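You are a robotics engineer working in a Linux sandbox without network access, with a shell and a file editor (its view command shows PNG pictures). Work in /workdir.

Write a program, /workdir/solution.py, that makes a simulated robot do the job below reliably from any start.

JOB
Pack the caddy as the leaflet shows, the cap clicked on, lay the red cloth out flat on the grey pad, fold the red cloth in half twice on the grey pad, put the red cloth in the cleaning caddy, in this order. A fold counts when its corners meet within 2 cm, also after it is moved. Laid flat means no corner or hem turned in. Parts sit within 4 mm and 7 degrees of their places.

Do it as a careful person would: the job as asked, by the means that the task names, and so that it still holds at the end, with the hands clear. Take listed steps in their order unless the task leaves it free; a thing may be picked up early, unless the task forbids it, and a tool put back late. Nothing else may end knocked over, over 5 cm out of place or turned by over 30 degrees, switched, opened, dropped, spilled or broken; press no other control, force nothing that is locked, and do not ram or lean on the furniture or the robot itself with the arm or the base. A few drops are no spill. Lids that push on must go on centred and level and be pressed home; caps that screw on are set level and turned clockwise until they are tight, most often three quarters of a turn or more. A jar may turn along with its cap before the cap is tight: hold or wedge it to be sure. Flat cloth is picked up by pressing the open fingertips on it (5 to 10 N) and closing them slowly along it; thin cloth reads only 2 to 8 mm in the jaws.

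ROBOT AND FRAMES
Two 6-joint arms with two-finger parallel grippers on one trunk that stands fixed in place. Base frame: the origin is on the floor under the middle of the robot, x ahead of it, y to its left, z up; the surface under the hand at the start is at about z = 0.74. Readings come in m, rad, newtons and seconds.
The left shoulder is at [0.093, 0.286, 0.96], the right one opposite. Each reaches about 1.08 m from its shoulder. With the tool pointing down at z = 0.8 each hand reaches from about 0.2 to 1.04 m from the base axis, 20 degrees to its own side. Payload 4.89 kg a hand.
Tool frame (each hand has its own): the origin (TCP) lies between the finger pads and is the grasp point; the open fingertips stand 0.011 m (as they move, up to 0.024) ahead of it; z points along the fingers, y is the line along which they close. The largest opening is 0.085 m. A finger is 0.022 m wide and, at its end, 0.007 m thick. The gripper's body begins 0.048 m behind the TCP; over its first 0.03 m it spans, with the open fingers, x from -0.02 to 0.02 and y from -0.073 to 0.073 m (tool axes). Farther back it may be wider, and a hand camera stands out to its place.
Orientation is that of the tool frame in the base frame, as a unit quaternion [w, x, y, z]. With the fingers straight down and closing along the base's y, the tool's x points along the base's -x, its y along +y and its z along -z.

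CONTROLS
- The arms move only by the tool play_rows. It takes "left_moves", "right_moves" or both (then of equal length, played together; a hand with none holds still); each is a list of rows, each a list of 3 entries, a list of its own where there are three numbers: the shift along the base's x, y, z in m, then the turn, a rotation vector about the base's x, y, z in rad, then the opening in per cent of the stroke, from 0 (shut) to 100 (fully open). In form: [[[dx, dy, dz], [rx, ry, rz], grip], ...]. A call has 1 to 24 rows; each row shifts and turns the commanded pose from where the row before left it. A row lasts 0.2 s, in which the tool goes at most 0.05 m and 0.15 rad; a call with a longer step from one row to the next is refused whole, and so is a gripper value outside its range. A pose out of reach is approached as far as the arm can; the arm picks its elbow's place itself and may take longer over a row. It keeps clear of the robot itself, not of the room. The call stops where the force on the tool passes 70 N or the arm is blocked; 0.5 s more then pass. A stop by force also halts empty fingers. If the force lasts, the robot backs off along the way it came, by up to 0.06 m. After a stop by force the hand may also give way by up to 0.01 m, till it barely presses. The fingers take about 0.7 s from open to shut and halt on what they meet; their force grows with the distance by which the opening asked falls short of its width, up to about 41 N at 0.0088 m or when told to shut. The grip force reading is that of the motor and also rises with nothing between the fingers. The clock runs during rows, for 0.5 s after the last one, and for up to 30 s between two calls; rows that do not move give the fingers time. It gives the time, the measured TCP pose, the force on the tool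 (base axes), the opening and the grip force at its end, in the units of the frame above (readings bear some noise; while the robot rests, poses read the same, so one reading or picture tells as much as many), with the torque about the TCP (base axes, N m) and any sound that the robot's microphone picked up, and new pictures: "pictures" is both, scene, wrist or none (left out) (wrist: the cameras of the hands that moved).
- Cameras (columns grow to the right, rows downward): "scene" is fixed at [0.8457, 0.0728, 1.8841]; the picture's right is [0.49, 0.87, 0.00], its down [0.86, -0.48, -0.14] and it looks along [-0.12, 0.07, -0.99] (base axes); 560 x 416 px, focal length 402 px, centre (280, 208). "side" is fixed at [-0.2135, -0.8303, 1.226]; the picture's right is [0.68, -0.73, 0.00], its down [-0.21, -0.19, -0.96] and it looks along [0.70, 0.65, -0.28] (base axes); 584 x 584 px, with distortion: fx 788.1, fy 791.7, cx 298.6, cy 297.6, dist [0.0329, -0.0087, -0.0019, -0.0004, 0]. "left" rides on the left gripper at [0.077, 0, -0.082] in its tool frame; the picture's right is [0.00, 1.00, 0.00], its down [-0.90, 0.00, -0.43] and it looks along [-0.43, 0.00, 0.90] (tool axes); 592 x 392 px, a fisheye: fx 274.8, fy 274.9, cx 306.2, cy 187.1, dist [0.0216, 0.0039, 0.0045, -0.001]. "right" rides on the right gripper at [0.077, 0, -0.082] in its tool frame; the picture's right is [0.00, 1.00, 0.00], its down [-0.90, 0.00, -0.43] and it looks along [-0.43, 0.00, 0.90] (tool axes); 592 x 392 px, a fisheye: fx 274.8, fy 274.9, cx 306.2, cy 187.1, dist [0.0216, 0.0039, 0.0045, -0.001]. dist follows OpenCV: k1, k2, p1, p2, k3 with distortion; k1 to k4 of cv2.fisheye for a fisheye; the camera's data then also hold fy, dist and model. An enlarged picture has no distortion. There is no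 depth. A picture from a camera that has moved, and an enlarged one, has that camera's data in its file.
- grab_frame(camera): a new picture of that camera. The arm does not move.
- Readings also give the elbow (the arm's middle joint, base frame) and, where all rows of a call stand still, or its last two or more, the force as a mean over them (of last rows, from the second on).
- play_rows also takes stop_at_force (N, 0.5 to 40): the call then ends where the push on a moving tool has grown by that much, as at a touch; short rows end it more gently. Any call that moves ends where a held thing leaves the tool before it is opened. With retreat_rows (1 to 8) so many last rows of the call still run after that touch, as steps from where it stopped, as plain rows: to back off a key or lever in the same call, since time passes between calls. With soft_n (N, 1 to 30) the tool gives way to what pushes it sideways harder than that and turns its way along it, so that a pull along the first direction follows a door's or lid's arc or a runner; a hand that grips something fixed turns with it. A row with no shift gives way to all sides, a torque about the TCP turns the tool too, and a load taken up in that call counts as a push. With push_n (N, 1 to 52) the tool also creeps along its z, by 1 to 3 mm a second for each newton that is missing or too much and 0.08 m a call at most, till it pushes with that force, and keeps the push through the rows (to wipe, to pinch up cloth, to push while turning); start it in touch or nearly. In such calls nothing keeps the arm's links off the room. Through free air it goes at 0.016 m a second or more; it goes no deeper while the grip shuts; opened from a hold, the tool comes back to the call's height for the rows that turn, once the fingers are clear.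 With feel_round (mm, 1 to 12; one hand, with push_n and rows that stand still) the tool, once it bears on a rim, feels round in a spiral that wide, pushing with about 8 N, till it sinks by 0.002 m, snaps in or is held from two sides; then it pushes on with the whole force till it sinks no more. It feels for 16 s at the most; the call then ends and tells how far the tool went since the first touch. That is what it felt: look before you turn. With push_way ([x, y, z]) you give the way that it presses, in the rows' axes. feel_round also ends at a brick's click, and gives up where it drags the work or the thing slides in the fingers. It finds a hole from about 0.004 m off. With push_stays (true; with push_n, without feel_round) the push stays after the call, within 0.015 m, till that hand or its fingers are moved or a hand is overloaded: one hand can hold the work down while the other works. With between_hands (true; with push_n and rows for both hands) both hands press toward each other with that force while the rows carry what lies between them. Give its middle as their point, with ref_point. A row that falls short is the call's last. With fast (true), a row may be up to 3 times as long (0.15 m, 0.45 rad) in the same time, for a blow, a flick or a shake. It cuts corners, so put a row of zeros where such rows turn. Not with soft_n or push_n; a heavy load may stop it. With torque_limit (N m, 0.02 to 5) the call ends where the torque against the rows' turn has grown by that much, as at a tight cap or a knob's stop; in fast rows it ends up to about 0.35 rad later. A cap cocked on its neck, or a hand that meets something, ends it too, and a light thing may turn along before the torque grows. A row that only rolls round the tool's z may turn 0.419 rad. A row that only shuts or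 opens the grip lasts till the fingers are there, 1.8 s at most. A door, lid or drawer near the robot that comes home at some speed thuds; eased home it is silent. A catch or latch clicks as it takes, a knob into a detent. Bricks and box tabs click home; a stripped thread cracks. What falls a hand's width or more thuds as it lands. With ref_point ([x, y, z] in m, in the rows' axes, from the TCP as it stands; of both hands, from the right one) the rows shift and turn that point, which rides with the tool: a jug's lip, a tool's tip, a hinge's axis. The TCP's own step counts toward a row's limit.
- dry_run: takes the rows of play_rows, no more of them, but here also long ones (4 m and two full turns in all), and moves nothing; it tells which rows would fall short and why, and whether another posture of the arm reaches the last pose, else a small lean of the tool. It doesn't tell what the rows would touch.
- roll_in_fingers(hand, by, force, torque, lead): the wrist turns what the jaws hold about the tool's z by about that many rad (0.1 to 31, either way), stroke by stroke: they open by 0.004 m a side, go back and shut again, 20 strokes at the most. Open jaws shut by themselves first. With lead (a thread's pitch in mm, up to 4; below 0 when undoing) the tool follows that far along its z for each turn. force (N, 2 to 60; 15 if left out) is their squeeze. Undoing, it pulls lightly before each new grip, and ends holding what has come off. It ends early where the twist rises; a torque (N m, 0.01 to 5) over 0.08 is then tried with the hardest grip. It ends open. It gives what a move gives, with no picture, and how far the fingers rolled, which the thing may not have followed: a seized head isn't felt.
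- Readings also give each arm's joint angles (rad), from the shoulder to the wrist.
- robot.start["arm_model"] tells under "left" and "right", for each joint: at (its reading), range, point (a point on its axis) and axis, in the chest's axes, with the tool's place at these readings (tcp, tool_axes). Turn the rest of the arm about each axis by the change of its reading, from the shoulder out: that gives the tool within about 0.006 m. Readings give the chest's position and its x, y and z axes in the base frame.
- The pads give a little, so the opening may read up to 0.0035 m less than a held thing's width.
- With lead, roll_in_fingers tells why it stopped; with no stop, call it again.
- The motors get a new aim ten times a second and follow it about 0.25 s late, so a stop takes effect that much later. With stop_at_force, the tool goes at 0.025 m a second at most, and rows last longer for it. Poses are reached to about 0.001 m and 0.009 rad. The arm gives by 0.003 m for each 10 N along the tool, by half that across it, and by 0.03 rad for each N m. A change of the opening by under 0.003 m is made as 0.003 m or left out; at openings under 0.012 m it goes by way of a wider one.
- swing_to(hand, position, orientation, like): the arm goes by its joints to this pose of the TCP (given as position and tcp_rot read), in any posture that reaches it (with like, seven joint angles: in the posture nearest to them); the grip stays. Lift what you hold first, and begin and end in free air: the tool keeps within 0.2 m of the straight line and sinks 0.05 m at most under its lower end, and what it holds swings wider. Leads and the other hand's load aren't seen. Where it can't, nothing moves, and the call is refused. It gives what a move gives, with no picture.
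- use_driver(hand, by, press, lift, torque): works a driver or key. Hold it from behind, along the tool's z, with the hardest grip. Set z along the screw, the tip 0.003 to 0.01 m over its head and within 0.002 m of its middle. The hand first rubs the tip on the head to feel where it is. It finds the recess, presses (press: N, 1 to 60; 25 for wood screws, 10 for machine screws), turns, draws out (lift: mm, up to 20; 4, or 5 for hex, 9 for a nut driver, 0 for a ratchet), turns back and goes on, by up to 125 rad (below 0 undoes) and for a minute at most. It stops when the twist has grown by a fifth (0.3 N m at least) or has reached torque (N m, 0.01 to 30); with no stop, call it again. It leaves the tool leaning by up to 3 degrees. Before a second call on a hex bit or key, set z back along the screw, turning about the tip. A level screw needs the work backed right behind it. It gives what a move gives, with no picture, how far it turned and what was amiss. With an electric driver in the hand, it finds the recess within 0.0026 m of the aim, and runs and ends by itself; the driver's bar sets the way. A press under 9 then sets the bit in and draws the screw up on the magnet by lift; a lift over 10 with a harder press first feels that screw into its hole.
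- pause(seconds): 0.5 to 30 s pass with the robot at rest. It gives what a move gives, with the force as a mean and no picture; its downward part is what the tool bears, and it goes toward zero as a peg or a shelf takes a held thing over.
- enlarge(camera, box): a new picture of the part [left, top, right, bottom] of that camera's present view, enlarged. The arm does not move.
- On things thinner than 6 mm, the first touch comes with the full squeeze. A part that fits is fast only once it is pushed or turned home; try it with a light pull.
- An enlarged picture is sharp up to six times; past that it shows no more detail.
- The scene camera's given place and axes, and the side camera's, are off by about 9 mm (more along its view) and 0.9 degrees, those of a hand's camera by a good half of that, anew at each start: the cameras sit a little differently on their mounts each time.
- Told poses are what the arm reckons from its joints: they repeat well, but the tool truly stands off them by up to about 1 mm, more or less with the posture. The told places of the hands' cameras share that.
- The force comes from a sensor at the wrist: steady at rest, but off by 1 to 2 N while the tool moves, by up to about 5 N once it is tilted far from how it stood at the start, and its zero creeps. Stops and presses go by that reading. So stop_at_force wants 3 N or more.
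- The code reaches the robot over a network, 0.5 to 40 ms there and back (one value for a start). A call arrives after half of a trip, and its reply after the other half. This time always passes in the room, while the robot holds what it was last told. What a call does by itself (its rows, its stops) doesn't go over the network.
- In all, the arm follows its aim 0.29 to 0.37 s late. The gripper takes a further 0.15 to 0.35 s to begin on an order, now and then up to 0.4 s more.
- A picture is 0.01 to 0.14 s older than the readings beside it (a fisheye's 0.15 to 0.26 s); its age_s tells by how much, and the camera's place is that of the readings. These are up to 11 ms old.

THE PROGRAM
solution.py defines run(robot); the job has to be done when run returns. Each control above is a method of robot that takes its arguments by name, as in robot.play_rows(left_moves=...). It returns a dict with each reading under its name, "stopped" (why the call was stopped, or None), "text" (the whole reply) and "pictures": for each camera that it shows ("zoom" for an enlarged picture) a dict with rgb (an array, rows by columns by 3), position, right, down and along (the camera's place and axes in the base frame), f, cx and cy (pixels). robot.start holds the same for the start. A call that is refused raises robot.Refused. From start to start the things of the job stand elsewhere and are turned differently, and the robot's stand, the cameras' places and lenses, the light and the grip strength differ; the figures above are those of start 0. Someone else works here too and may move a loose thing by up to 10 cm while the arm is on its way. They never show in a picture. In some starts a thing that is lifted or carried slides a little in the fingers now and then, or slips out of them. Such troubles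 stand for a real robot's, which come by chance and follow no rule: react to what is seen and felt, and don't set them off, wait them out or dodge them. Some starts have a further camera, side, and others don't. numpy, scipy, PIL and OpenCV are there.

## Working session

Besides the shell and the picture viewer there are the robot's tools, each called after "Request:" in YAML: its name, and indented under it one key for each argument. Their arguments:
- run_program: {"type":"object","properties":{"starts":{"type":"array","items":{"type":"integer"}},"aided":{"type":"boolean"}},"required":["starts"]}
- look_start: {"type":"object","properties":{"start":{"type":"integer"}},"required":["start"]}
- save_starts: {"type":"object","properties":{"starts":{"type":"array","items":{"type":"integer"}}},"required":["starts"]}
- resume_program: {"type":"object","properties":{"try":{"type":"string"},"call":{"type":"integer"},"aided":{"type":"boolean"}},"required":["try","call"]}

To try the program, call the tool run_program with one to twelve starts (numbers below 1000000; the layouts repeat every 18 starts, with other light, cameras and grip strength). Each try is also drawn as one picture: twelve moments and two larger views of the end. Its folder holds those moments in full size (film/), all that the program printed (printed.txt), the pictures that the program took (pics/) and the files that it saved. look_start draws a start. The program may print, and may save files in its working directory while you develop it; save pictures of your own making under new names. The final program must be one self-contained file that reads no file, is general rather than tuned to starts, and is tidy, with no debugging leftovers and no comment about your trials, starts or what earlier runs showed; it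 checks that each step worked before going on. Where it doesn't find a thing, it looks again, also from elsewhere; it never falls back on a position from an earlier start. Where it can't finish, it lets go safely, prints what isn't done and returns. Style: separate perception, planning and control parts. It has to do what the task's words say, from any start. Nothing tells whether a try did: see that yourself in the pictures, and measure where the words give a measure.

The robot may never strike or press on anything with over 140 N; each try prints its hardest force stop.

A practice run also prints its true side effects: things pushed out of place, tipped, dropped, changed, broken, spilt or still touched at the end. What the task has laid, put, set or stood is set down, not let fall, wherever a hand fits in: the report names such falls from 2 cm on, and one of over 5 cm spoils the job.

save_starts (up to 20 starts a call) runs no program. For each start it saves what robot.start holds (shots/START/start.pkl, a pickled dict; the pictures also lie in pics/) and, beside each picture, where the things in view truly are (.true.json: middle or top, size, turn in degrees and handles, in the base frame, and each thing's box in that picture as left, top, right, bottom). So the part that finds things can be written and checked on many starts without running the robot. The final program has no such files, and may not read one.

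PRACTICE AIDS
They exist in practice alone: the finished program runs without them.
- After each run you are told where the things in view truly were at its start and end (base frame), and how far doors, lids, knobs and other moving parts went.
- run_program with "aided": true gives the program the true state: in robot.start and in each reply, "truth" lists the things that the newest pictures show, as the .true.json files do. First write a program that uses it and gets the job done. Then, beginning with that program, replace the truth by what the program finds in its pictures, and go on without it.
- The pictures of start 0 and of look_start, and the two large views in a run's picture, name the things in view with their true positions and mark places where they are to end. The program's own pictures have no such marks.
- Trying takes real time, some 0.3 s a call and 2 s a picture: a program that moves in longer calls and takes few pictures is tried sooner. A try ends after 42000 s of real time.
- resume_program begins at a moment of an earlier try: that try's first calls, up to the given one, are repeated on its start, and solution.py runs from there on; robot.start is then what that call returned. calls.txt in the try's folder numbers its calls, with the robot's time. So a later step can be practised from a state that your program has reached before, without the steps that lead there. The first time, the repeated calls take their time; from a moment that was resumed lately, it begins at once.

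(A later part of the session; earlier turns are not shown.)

View /workdir/v/a.png

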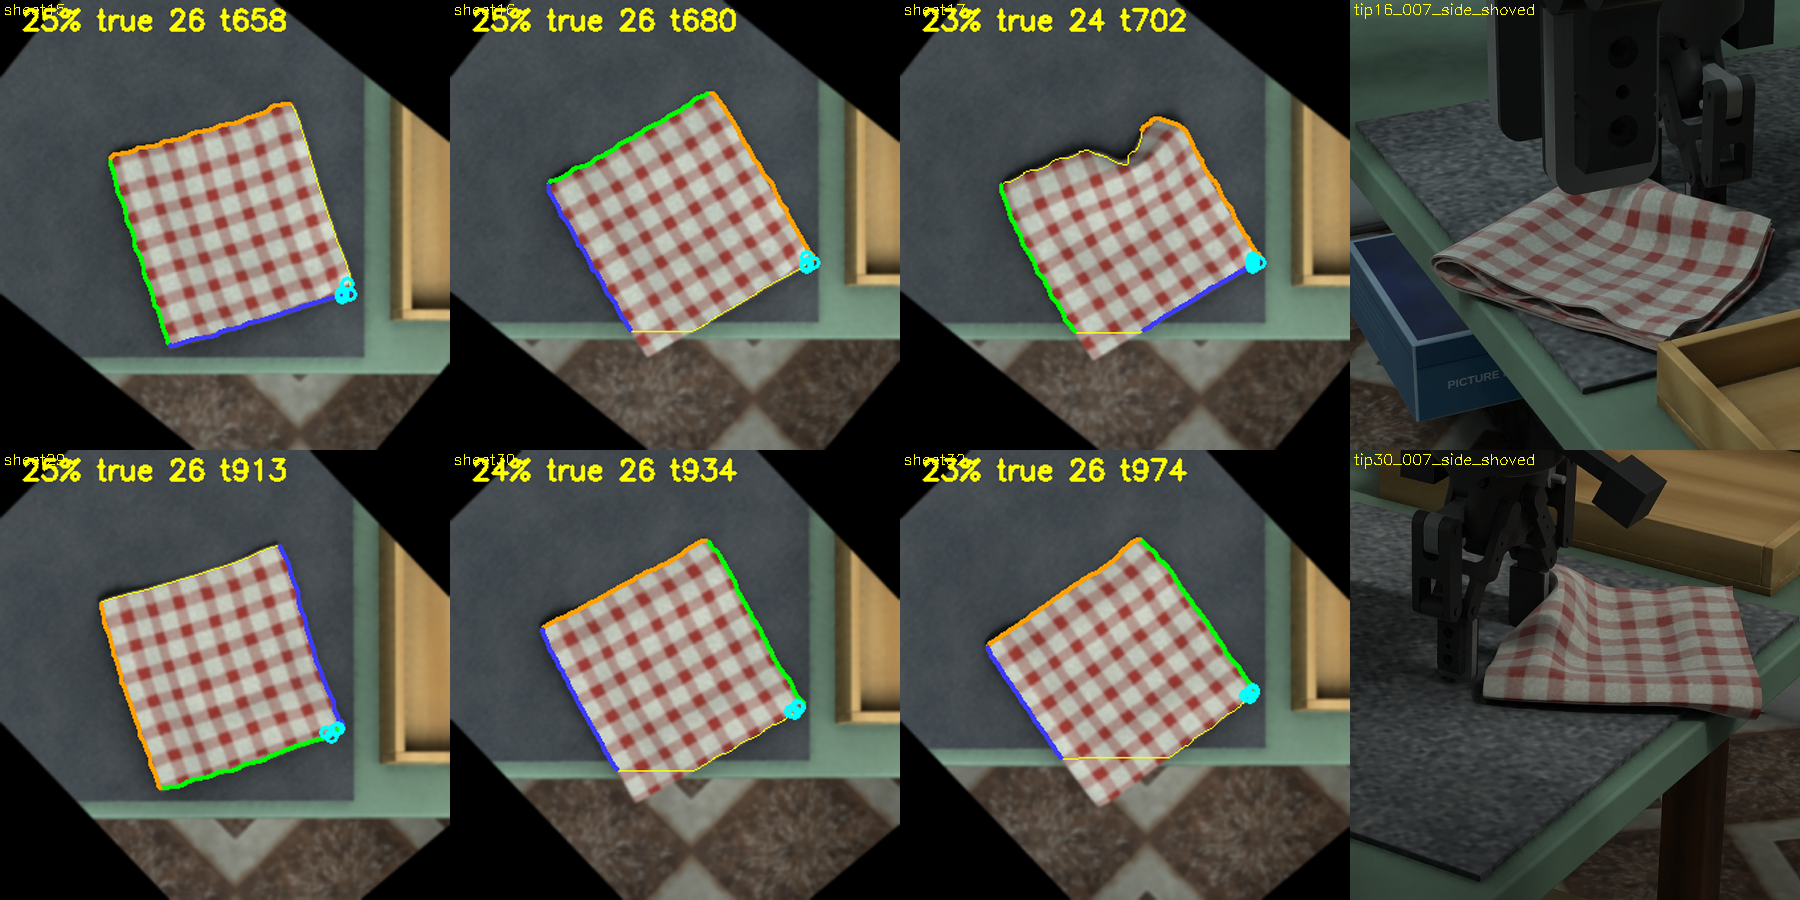

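```bash
cd /workdir/dev; cat src/25_edges.py src/30_fixtures.py; cat ed.py tools.py
```

```text
# ======================================================================================
# Perception: fitting models to the edges in pictures
# ======================================================================================

EDGE_DOUBT = 0.001
NOT_GREEN = (0.45, -1.0, 0.55)
BRIGHT = (0.4, 0.35, 0.25)
DARK = (-0.4, -0.35, -0.25)
WOODEN = (1.0, -0.6, -0.4)
BLUISH = (-0.5, -0.5, 1.0)
YELLOWISH = (0.7, 0.3, -1.0)
REDDISH = (1.0, -0.8, -0.2)
WHITISH = (0.7, -0.2, 0.5)


class Edges:
    """Points on a model's edges, the way out across each, and the tint that falls off there."""

    def __init__(self, points=(), along=(), outward=(), tint=BRIGHT):
        self.points = np.reshape(points, (-1, 3))
        self.along, self.outward, self.tint = (
            np.broadcast_to(np.reshape(a, (-1, 3)), self.points.shape) if len(self.points)
            else self.points for a in (along, outward, tint))

    def __add__(self, other):
        return Edges(*(np.vstack([getattr(self, k), getattr(other, k)])
                       for k in ("points", "along", "outward", "tint")))

    def only(self, keep):
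        return Edges(self.points[keep], self.along[keep], self.outward[keep], self.tint[keep])

    @staticmethod
    def line(a, b, outward, tint, spacing=0.004, trim=0.002):
        a, b = np.array(a, float), np.array(b, float)
        way = unit(b - a)
        count = max(2, int(np.linalg.norm(b - a) / spacing))
        return Edges(np.linspace(a + trim * way, b - trim * way, count), way, outward, tint)

    @staticmethod
    def ring(centre, radius, tint, count=36, inward=False):
        angles = np.arange(count) * 2 * math.pi / count
        radial = np.column_stack([np.cos(angles), np.sin(angles), np.zeros(count)])
        return Edges(centre + radius * radial, np.cross(UP, radial),
                     -radial if inward else radial, tint)

    @staticmethod
    def frame(centre, size, tint, spacing=0.004, inward=False):
        """The four sides of a level rectangle."""
        edges = Edges()
        for outward in np.array([[1.0, 0, 0], [0, 1.0, 0], [-1.0, 0, 0], [0, -1.0, 0]]):
            half = np.append(size, 0.0) / 2
            middle, side = centre + outward * half, np.cross(UP, outward) * half
            edges += Edges.line(middle - side, middle + side, -outward if inward else outward,
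                                tint, spacing)
        return edges


class Matches:
    """Where a model's edge points were found in one view."""

    def __init__(self, view, pose, edges, reach):
        self.view = view
        pixel = view.pixel_size(pose.p)
        span = int(np.clip(reach / pixel, 3, 60))
        edges = edges.only(view.shows(pose.apply(edges.points), 4))
        self.tried = len(edges.points)
        self.points, self.found, self.normals = np.zeros((0, 3)), np.zeros((0, 2)), np.zeros((0, 2))
        self.pixel = pixel
        if not self.tried:
            return
        px = view.project(pose.apply(edges.points))
        along = view.project(pose.apply(edges.points + 1e-4 * edges.along)) - px
        out = view.project(pose.apply(edges.points + 1e-4 * edges.outward)) - px
        along /= np.linalg.norm(along, axis=1, keepdims=True) + 1e-12
        normals = np.column_stack([along[:, 1], -along[:, 0]])
        normals *= np.sign((normals * out).sum(1))[:, None]
        steps = np.arange(-span - 3, span + 4)
        line = px[:, None] + steps[None, :, None] * normals[:, None]
        profile = sum(view.sample(line + s * along[:, None]) for s in (-2, -1, 0, 1, 2)) / 5
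        tint = (profile * edges.tint[:, None]).sum(-1)
        fall = -ndimage.gaussian_filter1d(tint, 1.2, axis=1, order=1)
        favour = 1 - 0.4 * (steps / (span + 3)) ** 2
        best = np.argmax((fall * favour)[:, 3:-3], axis=1) + 3
        rows = np.arange(len(best))
        before, peak, after = (fall[rows, best + k] for k in (-1, 0, 1))
        level = profile.mean(-1)[rows, best] + 8
        good = (peak >= before) & (peak >= after) & (peak > 0.012 * level)
        offset = steps[best] + 0.5 * (before - after) / np.minimum(before - 2 * peak + after, -1e-6)
        self.points = edges.points[good]
        self.found = (px + offset[:, None] * normals)[good]
        self.normals = normals[good]

    def misses(self, pose, eye=None):
        """How far (m) each point of the model at this pose lies from its edge in the picture."""
        eye = eye or self.view.pose
        px = self.view.lens.pixels((pose.apply(self.points) - eye.p) @ eye.R)
        return ((px - self.found) * self.normals).sum(1) * self.pixel


def solve(misses, doubt, start, scale):
    """Gauss-Newton steps on the misses (m), which count less beyond scale; x is 0 within doubt."""
    x = np.array(start, float)
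    for _ in range(4):
        r = misses(x)
        J = np.column_stack([(misses(x + 1e-5 * e) - r) / 1e-5 for e in np.eye(len(x))])
        step = np.zeros(len(x))
        for _ in range(5):
            weight = 1 / (1 + ((r + J @ step) / scale) ** 2) ** 2 / EDGE_DOUBT ** 2
            step = np.linalg.solve(J.T @ (J * weight[:, None]) + np.diag(doubt ** -2.0),
                                   -J.T @ (weight * r) - x / doubt ** 2)
        x += step
        if np.abs(step).max() < 5e-5:
            break
    return x


def fit_pose(model, pose, views, doubt, reaches):
    """Moves the model onto its edges, within doubt (m and rad, along and about the base's axes).

    Returns the pose and the share of the edge points in view that then fit."""
    doubt = np.array(doubt, float)
    free = np.flatnonzero(doubt)
    embed = np.eye(6)[:, free]
    x = np.zeros(len(free))

    def placed(change):
        return pose.nudged(embed @ change)

    matches = []
    for reach in reaches:
        now = placed(x)
        matches = [Matches(v, now, model.edges(now.inverse().apply(v.pose.p)), reach) for v in views]
        if sum(len(m.points) for m in matches) < 8:
            return now, 0.0
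        x = solve(lambda c: np.concatenate([m.misses(placed(c)) for m in matches]),
                  doubt[free], x, 0.5 * reach)
    fitting = sum((np.abs(m.misses(placed(x))) < 0.0004 + 0.6 * m.pixel).sum() for m in matches)
    return placed(x), fitting / sum(m.tried for m in matches)
# ======================================================================================
# Perception: the pad, the caddy and the leaflet
# ======================================================================================

TABLE_HEIGHT = 0.74
WORK_AREA = ((0.9, 0.0, TABLE_HEIGHT), (0.9, 1.7))


def best_rectangle(plan, inside, around, size, yaws):
    """The level pose of a rectangle that is full of one mask and ringed by another."""
    reach = int(np.hypot(*size) / 2 / plan.step) + 8
    grid = np.stack(np.meshgrid(*[np.arange(-reach, reach + 1)] * 2), -1) * plan.step
    best = (-1.0, None)
    for yaw in yaws:
        beyond = (np.abs(grid @ turn(UP * yaw)[:2, :2]) - np.array(size) / 2).max(-1)
        body, ring = beyond < 0, (beyond > 0) & (beyond < 0.015)
        score = sum(share * cv2.filter2D(mask.astype(np.float32), -1,
                                         (kernel / kernel.sum()).astype(np.float32),
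                                         borderType=cv2.BORDER_CONSTANT)
                    for share, mask, kernel in ((0.6, inside, body), (0.4, around, ring)))
        _, top, _, cell = cv2.minMaxLoc(score)
        if top > best[0]:
            best = (top, Pose(plan.point(cell), turn(UP * yaw)))
    return best


class Pad:
    """The grey pad; its frame lies in the middle of its top."""

    SIDE, THICKNESS = 0.356, 0.004

    @classmethod
    def edges(cls, eye):
        edges = Edges.frame(np.zeros(3), [cls.SIDE] * 2, NOT_GREEN, 0.008)
        flank_shows = ((eye - edges.points) * edges.outward).sum(1) > 0
        edges.points[flank_shows, 2] = -cls.THICKNESS
        return edges

    @classmethod
    def spot(cls, view):
        plan = Plan(*WORK_AREA, 0.005)
        colours = Colours(plan.picture(view))
        score, pose = best_rectangle(plan, colours.dark & plan.seen(view), colours.green,
                                     [cls.SIDE] * 2, np.radians(np.arange(-45, 45, 3)))
        return pose.raised(cls.THICKNESS) if score > 0.6 else None


def calibrate(pad, views, pad_doubt, height_doubt=1e-5):
    """Fits the pad's pose, and the way each camera sits on its mount, to views of the pad.

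    Returns the pose and, for each view, the share of the pad's outline that fits."""
    cameras = list({v.camera.name: v.camera for v in views}.values())
    before = {c.name: c.correction for c in cameras}
    doubt = np.concatenate([[pad_doubt, pad_doubt, height_doubt, 4 * pad_doubt]] + [
        [0.004] * 3 + [0.008] * 3 if c.name in HANDS else [0.01] * 3 + [0.02] * 3 for c in cameras])

    def unpack(x):
        return (pad.nudged(np.array([x[0], x[1], x[2], 0, 0, x[3]])),
                {c.name: before[c.name].nudged(x[4 + 6 * i:10 + 6 * i])
                 for i, c in enumerate(cameras)})

    def misses(x):
        pose, corrections = unpack(x)
        return np.concatenate([m.misses(pose, m.view.told @ corrections[m.view.camera.name])
                               for m in matches])

    x, pose = np.zeros(len(doubt)), pad
    for reach in (0.022, 0.014, 0.008, 0.004, 0.003):
        matches = [Matches(v, pose, Pad.edges(pose.inverse().apply(v.pose.p)), reach) for v in views]
        x = solve(misses, doubt, x, 0.4 * reach)
        pose, corrections = unpack(x)
        for camera in cameras:
            camera.correction = corrections[camera.name]
    return pose, [(np.abs(m.misses(pose)) < 0.0012).sum() / max(m.tried, 1) for m in matches]


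def aim_camera(view, seen, true):
    """Turns the view's camera on its mount so that what it saw at one point lies at another."""
    a, b = (unit(view.pose.inverse().apply(p)) for p in (seen, true))
    view.camera.correction = view.camera.correction @ Pose(np.zeros(3), turn(np.cross(a, b)))


class Caddy:
    """The caddy; its frame lies under its middle, with x toward the block of sockets."""

    SIZE, BLOCK, HEIGHT = (0.28, 0.224), 0.07, 0.042
    WALL, WALL_HEIGHT, FLOOR, SOCKET_DEPTH = 0.007, 0.028, 0.006, 0.034
    TRAY_MIDDLE = np.array([-0.031, 0.0, FLOOR])
    ROUND_SOCKET = np.array([0.105, 0.068, HEIGHT])
    WIDE_SOCKET = np.array([0.105, -0.003, HEIGHT])
    SMALL_SOCKET = np.array([0.105, -0.072, HEIGHT])

    @classmethod
    def edges(cls, eye):
        edges = (Edges.ring(cls.ROUND_SOCKET, 0.022, BRIGHT, inward=True)
                 + Edges.frame(cls.WIDE_SOCKET, (0.047, 0.027), BRIGHT, 0.003, inward=True)
                 + Edges.frame(cls.SMALL_SOCKET, (0.018, 0.018), BRIGHT, 0.002, inward=True))
        top = Edges.frame(np.array([0.105, 0.0, cls.HEIGHT]), (cls.BLOCK, cls.SIZE[1]), WOODEN)
        top = top.only((top.outward[:, 0] > -0.5) & (((eye - top.points) * top.outward).sum(1) < 0))
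        foot = Edges.frame(np.zeros(3), cls.SIZE, WOODEN, 0.008)
        return edges + top + foot.only(((eye - foot.points) * foot.outward).sum(1) > 0.02)

    @classmethod
    def spot(cls, view, table):
        plan = Plan(at_height(WORK_AREA[0], table + 0.025), WORK_AREA[1], 0.005)
        colours = Colours(plan.picture(view))
        score, pose = best_rectangle(plan, colours.wood, ~colours.wood, cls.SIZE,
                                     np.radians(np.arange(-90, 90, 4)))
        if score < 0.65:
            return None
        guesses = [Pose(at_height(pose.p, table), pose.R @ turn(UP * a)) for a in (0, math.pi)]
        return max((cls.refine(g, [view], 0.02) for g in guesses), key=lambda fit: fit[1])[0]

    @classmethod
    def refine(cls, pose, views, reach=0.005):
        return fit_pose(cls, pose, views, [reach, reach, 0.0007, 0, 0, 4 * reach],
                        [r for r in (0.02, 0.01, 0.005, 0.0025, 0.0015) if r <= reach])

    @classmethod
    def boxes(cls, pose):
        (length, width), wall, high = cls.SIZE, cls.WALL, cls.WALL_HEIGHT
        shapes = [((0.105, 0, cls.HEIGHT / 2), (cls.BLOCK, width, cls.HEIGHT)),
                  (((wall - length) / 2, 0, high / 2), (wall, width, high)),
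                  ((0, (width - wall) / 2, high / 2), (length, wall, high)),
                  ((0, (wall - width) / 2, high / 2), (length, wall, high))]
        return [Box(pose @ Pose(middle), size) for middle, size in shapes]


def spot_leaflet(view, pad):
    """A box round the leaflet, which leans back from its lower edge behind the pad."""
    plan = Plan(pad.apply([0.3, 0.0, -Pad.THICKNESS]), (0.4, 1.1), 0.004)
    colours = Colours(plan.picture(view))
    white = colours.grey & (colours.level > 1.45 * np.median(colours.level[colours.green]))
    white = cv2.morphologyEx(white.astype(np.uint8), cv2.MORPH_CLOSE, np.ones((3, 3)))
    labels, count = ndimage.label(white)
    sizes = np.bincount(labels.ravel(), minlength=2)[1:]
    foot, yaw, width = pad.apply([Pad.SIDE / 2, 0.0, 0.0]), 0.0, 0.7
    if count and sizes.max() * plan.step ** 2 > 0.01:
        sheet = labels == 1 + sizes.argmax()
        rows = np.flatnonzero(sheet.any(1))
        front = plan.point(np.column_stack([sheet[rows].argmax(1), rows]))
        best = 0
        for angle in np.radians(np.arange(-35, 36, 1.0)):
            depth = front @ heading(angle)
            near = depth < np.sort(depth)[4] + 0.007
            if near.sum() > max(best, 40):
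                best, side = near.sum(), front[near] @ heading(angle + math.pi / 2)
                foot = (np.sort(depth)[4] * heading(angle)
                        + (side.min() + side.max()) / 2 * heading(angle + math.pi / 2))
                yaw, width = angle, np.ptp(side) + 0.02
    leaning = Pose(at_height(foot, plan.z), turn(UP * yaw) @ turn([0.0, 0.55, 0.0]))
    return Box(leaning @ Pose([0.05, 0.0, 0.16]), (0.1, width, 0.38))


def spot_table(view, pad):
    """The outline of the green table, as far as the view shows it or the pad lies on it."""
    plan = Plan(at_height(WORK_AREA[0], pad.p[2] - Pad.THICKNESS), WORK_AREA[1], 0.005)
    green = Colours(plan.picture(view)).green & plan.seen(view)
    green = cv2.morphologyEx(green.astype(np.uint8), cv2.MORPH_OPEN, np.ones((5, 5)))
    labels, _ = ndimage.label(green)
    large = np.flatnonzero(np.bincount(labels.ravel()) * plan.step ** 2 > 0.02)
    under_pad = pad.apply((Pad.SIDE / 2 + 0.008) * np.array(brick((-1, 1), (-1, 1), (0,))))
    return ConvexHull(np.vstack([plan.points[np.isin(labels, large) & (labels > 0)], under_pad])[:, :2]).equations


def within(outline, points, margin=0.0):
    return (np.asarray(points)[..., :2] @ outline[:, :2].T + outline[:, 2] < margin).all(-1)


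def spot_heap(view, table, outline):
    """A box round the cloth, however it lies."""
    plan = Plan(at_height(WORK_AREA[0], table + 0.015), WORK_AREA[1], 0.005)
    pink = Colours(plan.picture(view)).rosy & plan.seen(view) & within(outline, plan.points, -0.01)
    labels, _ = ndimage.label(cv2.morphologyEx(pink.astype(np.uint8), cv2.MORPH_CLOSE, np.ones((7, 7))))
    sizes = np.bincount(labels.ravel(), minlength=2)[1:]
    if sizes.max() * plan.step ** 2 < 0.003:
        return None
    cells = np.argwhere(labels == 1 + sizes.argmax())[:, ::-1].astype(np.float32)
    middle, size, angle = cv2.minAreaRect(cells)
    return Box(Pose(at_height(plan.point(middle), table + 0.03), turn(UP * math.radians(angle))),
               np.append(np.array(size) * plan.step, 0.06))
def sub(f,a,b):
    f='/workdir/dev/src/'+f if '/' not in f else f
    s=open(f).read(); assert s.count(a)==1,(f,a,s.count(a)); open(f,'w').write(s.replace(a,b))
def between(f,a,b,new):
    f='/workdir/dev/src/'+f if '/' not in f else f
    s=open(f).read(); i=s.index(a); j=s.index(b,i+1) if b else len(s); open(f,'w').write(s[:i]+new+s[j:])
import sys,pickle,json,glob; sys.path.insert(0,'/workdir/dev')
from lib import *
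from mont import mont
np.set_printoptions(precision=4, suppress=True, linewidth=150)
def loadpic(p):
    p=p[:-4] if p.endswith('.png') else p
    d=json.load(open(p+'.json')); d['rgb']=cv2.imread(p+'.png')[...,::-1].copy(); return d
def pic(r): return next(iter(r['pictures'].values()))
def DD(s): return pickle.load(open(f'/workdir/runs/008_start{s}/D.pkl','rb'))
def truth(reading, name, key='centre'):
    for t in reading.get('truth', []):
        if t['name'] == name and key in t: return t
def show(ims,cols=3,w=560,out='/workdir/v/a.png'): mont([np.ascontiguousarray(i[...,::-1]) if i.ndim==3 else cv2.cvtColor(i,cv2.COLOR_GRAY2BGR) for i in ims],out,cols,w)
class FakeRig:
    def __init__(s,start):
        s.arms={h:ArmModel(start['arm_model'][h],np.array(start['chest position'])) for h in HANDS}
        s.cams={n:Camera(n,p,s.pose(start,n) if n in HANDS else None) for n,p in start['pictures'].items()}
    def pose(s,r,h):
        w,x,y,z=r[h+'_tcp_rot']; return Pose(r[h+'_position'],Rotation.from_quat([x,y,z,w]).as_matrix())
    def view(s,cam,r,gap=0.085):
        p=pic(r) if 'pictures' in r else r
        if cam in HANDS:
            tool=told_pose(p)@s.cams[cam].mount.inverse(); b=hand_balls(gap); b=b[b[:,0]<0.05]
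            return View(s.cams[cam],p,np.column_stack([tool.apply(b[:,:3]),b[:,3]+0.002]))
        return View(s.cams[cam],p)
def draw(view,pose,edges,im=None,col=(255,0,255),k=1):
    im=np.clip(view.rgb*1.3,0,255).astype(np.uint8) if im is None else im
    if im.shape[1]==view.rgb.shape[1] and k>1: im=cv2.resize(im,None,fx=k,fy=k,interpolation=cv2.INTER_CUBIC)
    P=pose.apply(edges.points); P=P[view.shows(P)]
    for u in view.project(P): cv2.circle(im,tuple((((u+0.5)*k-0.5)*16).astype(int)),14,col,-1,cv2.LINE_AA,4)
    return im
def calib(s):
    D=DD(s); R=FakeRig(D['start'])
    views=[R.view(h,D[h+k]) for h in HANDS for k in '01234' if h+k in D]
    pad=Pad.spot(R.view('right',D['right3']))
    p,sh=calibrate(pad,views,0.05)
    sc=R.view('scene',D['scene']); aim_camera(sc,Pad.spot(sc).p,p.p)
    p,sh2=calibrate(p,[R.view('scene',D['scene_pad'])],1e-5)
    return D,R,p,sh+sh2,views,pad
```

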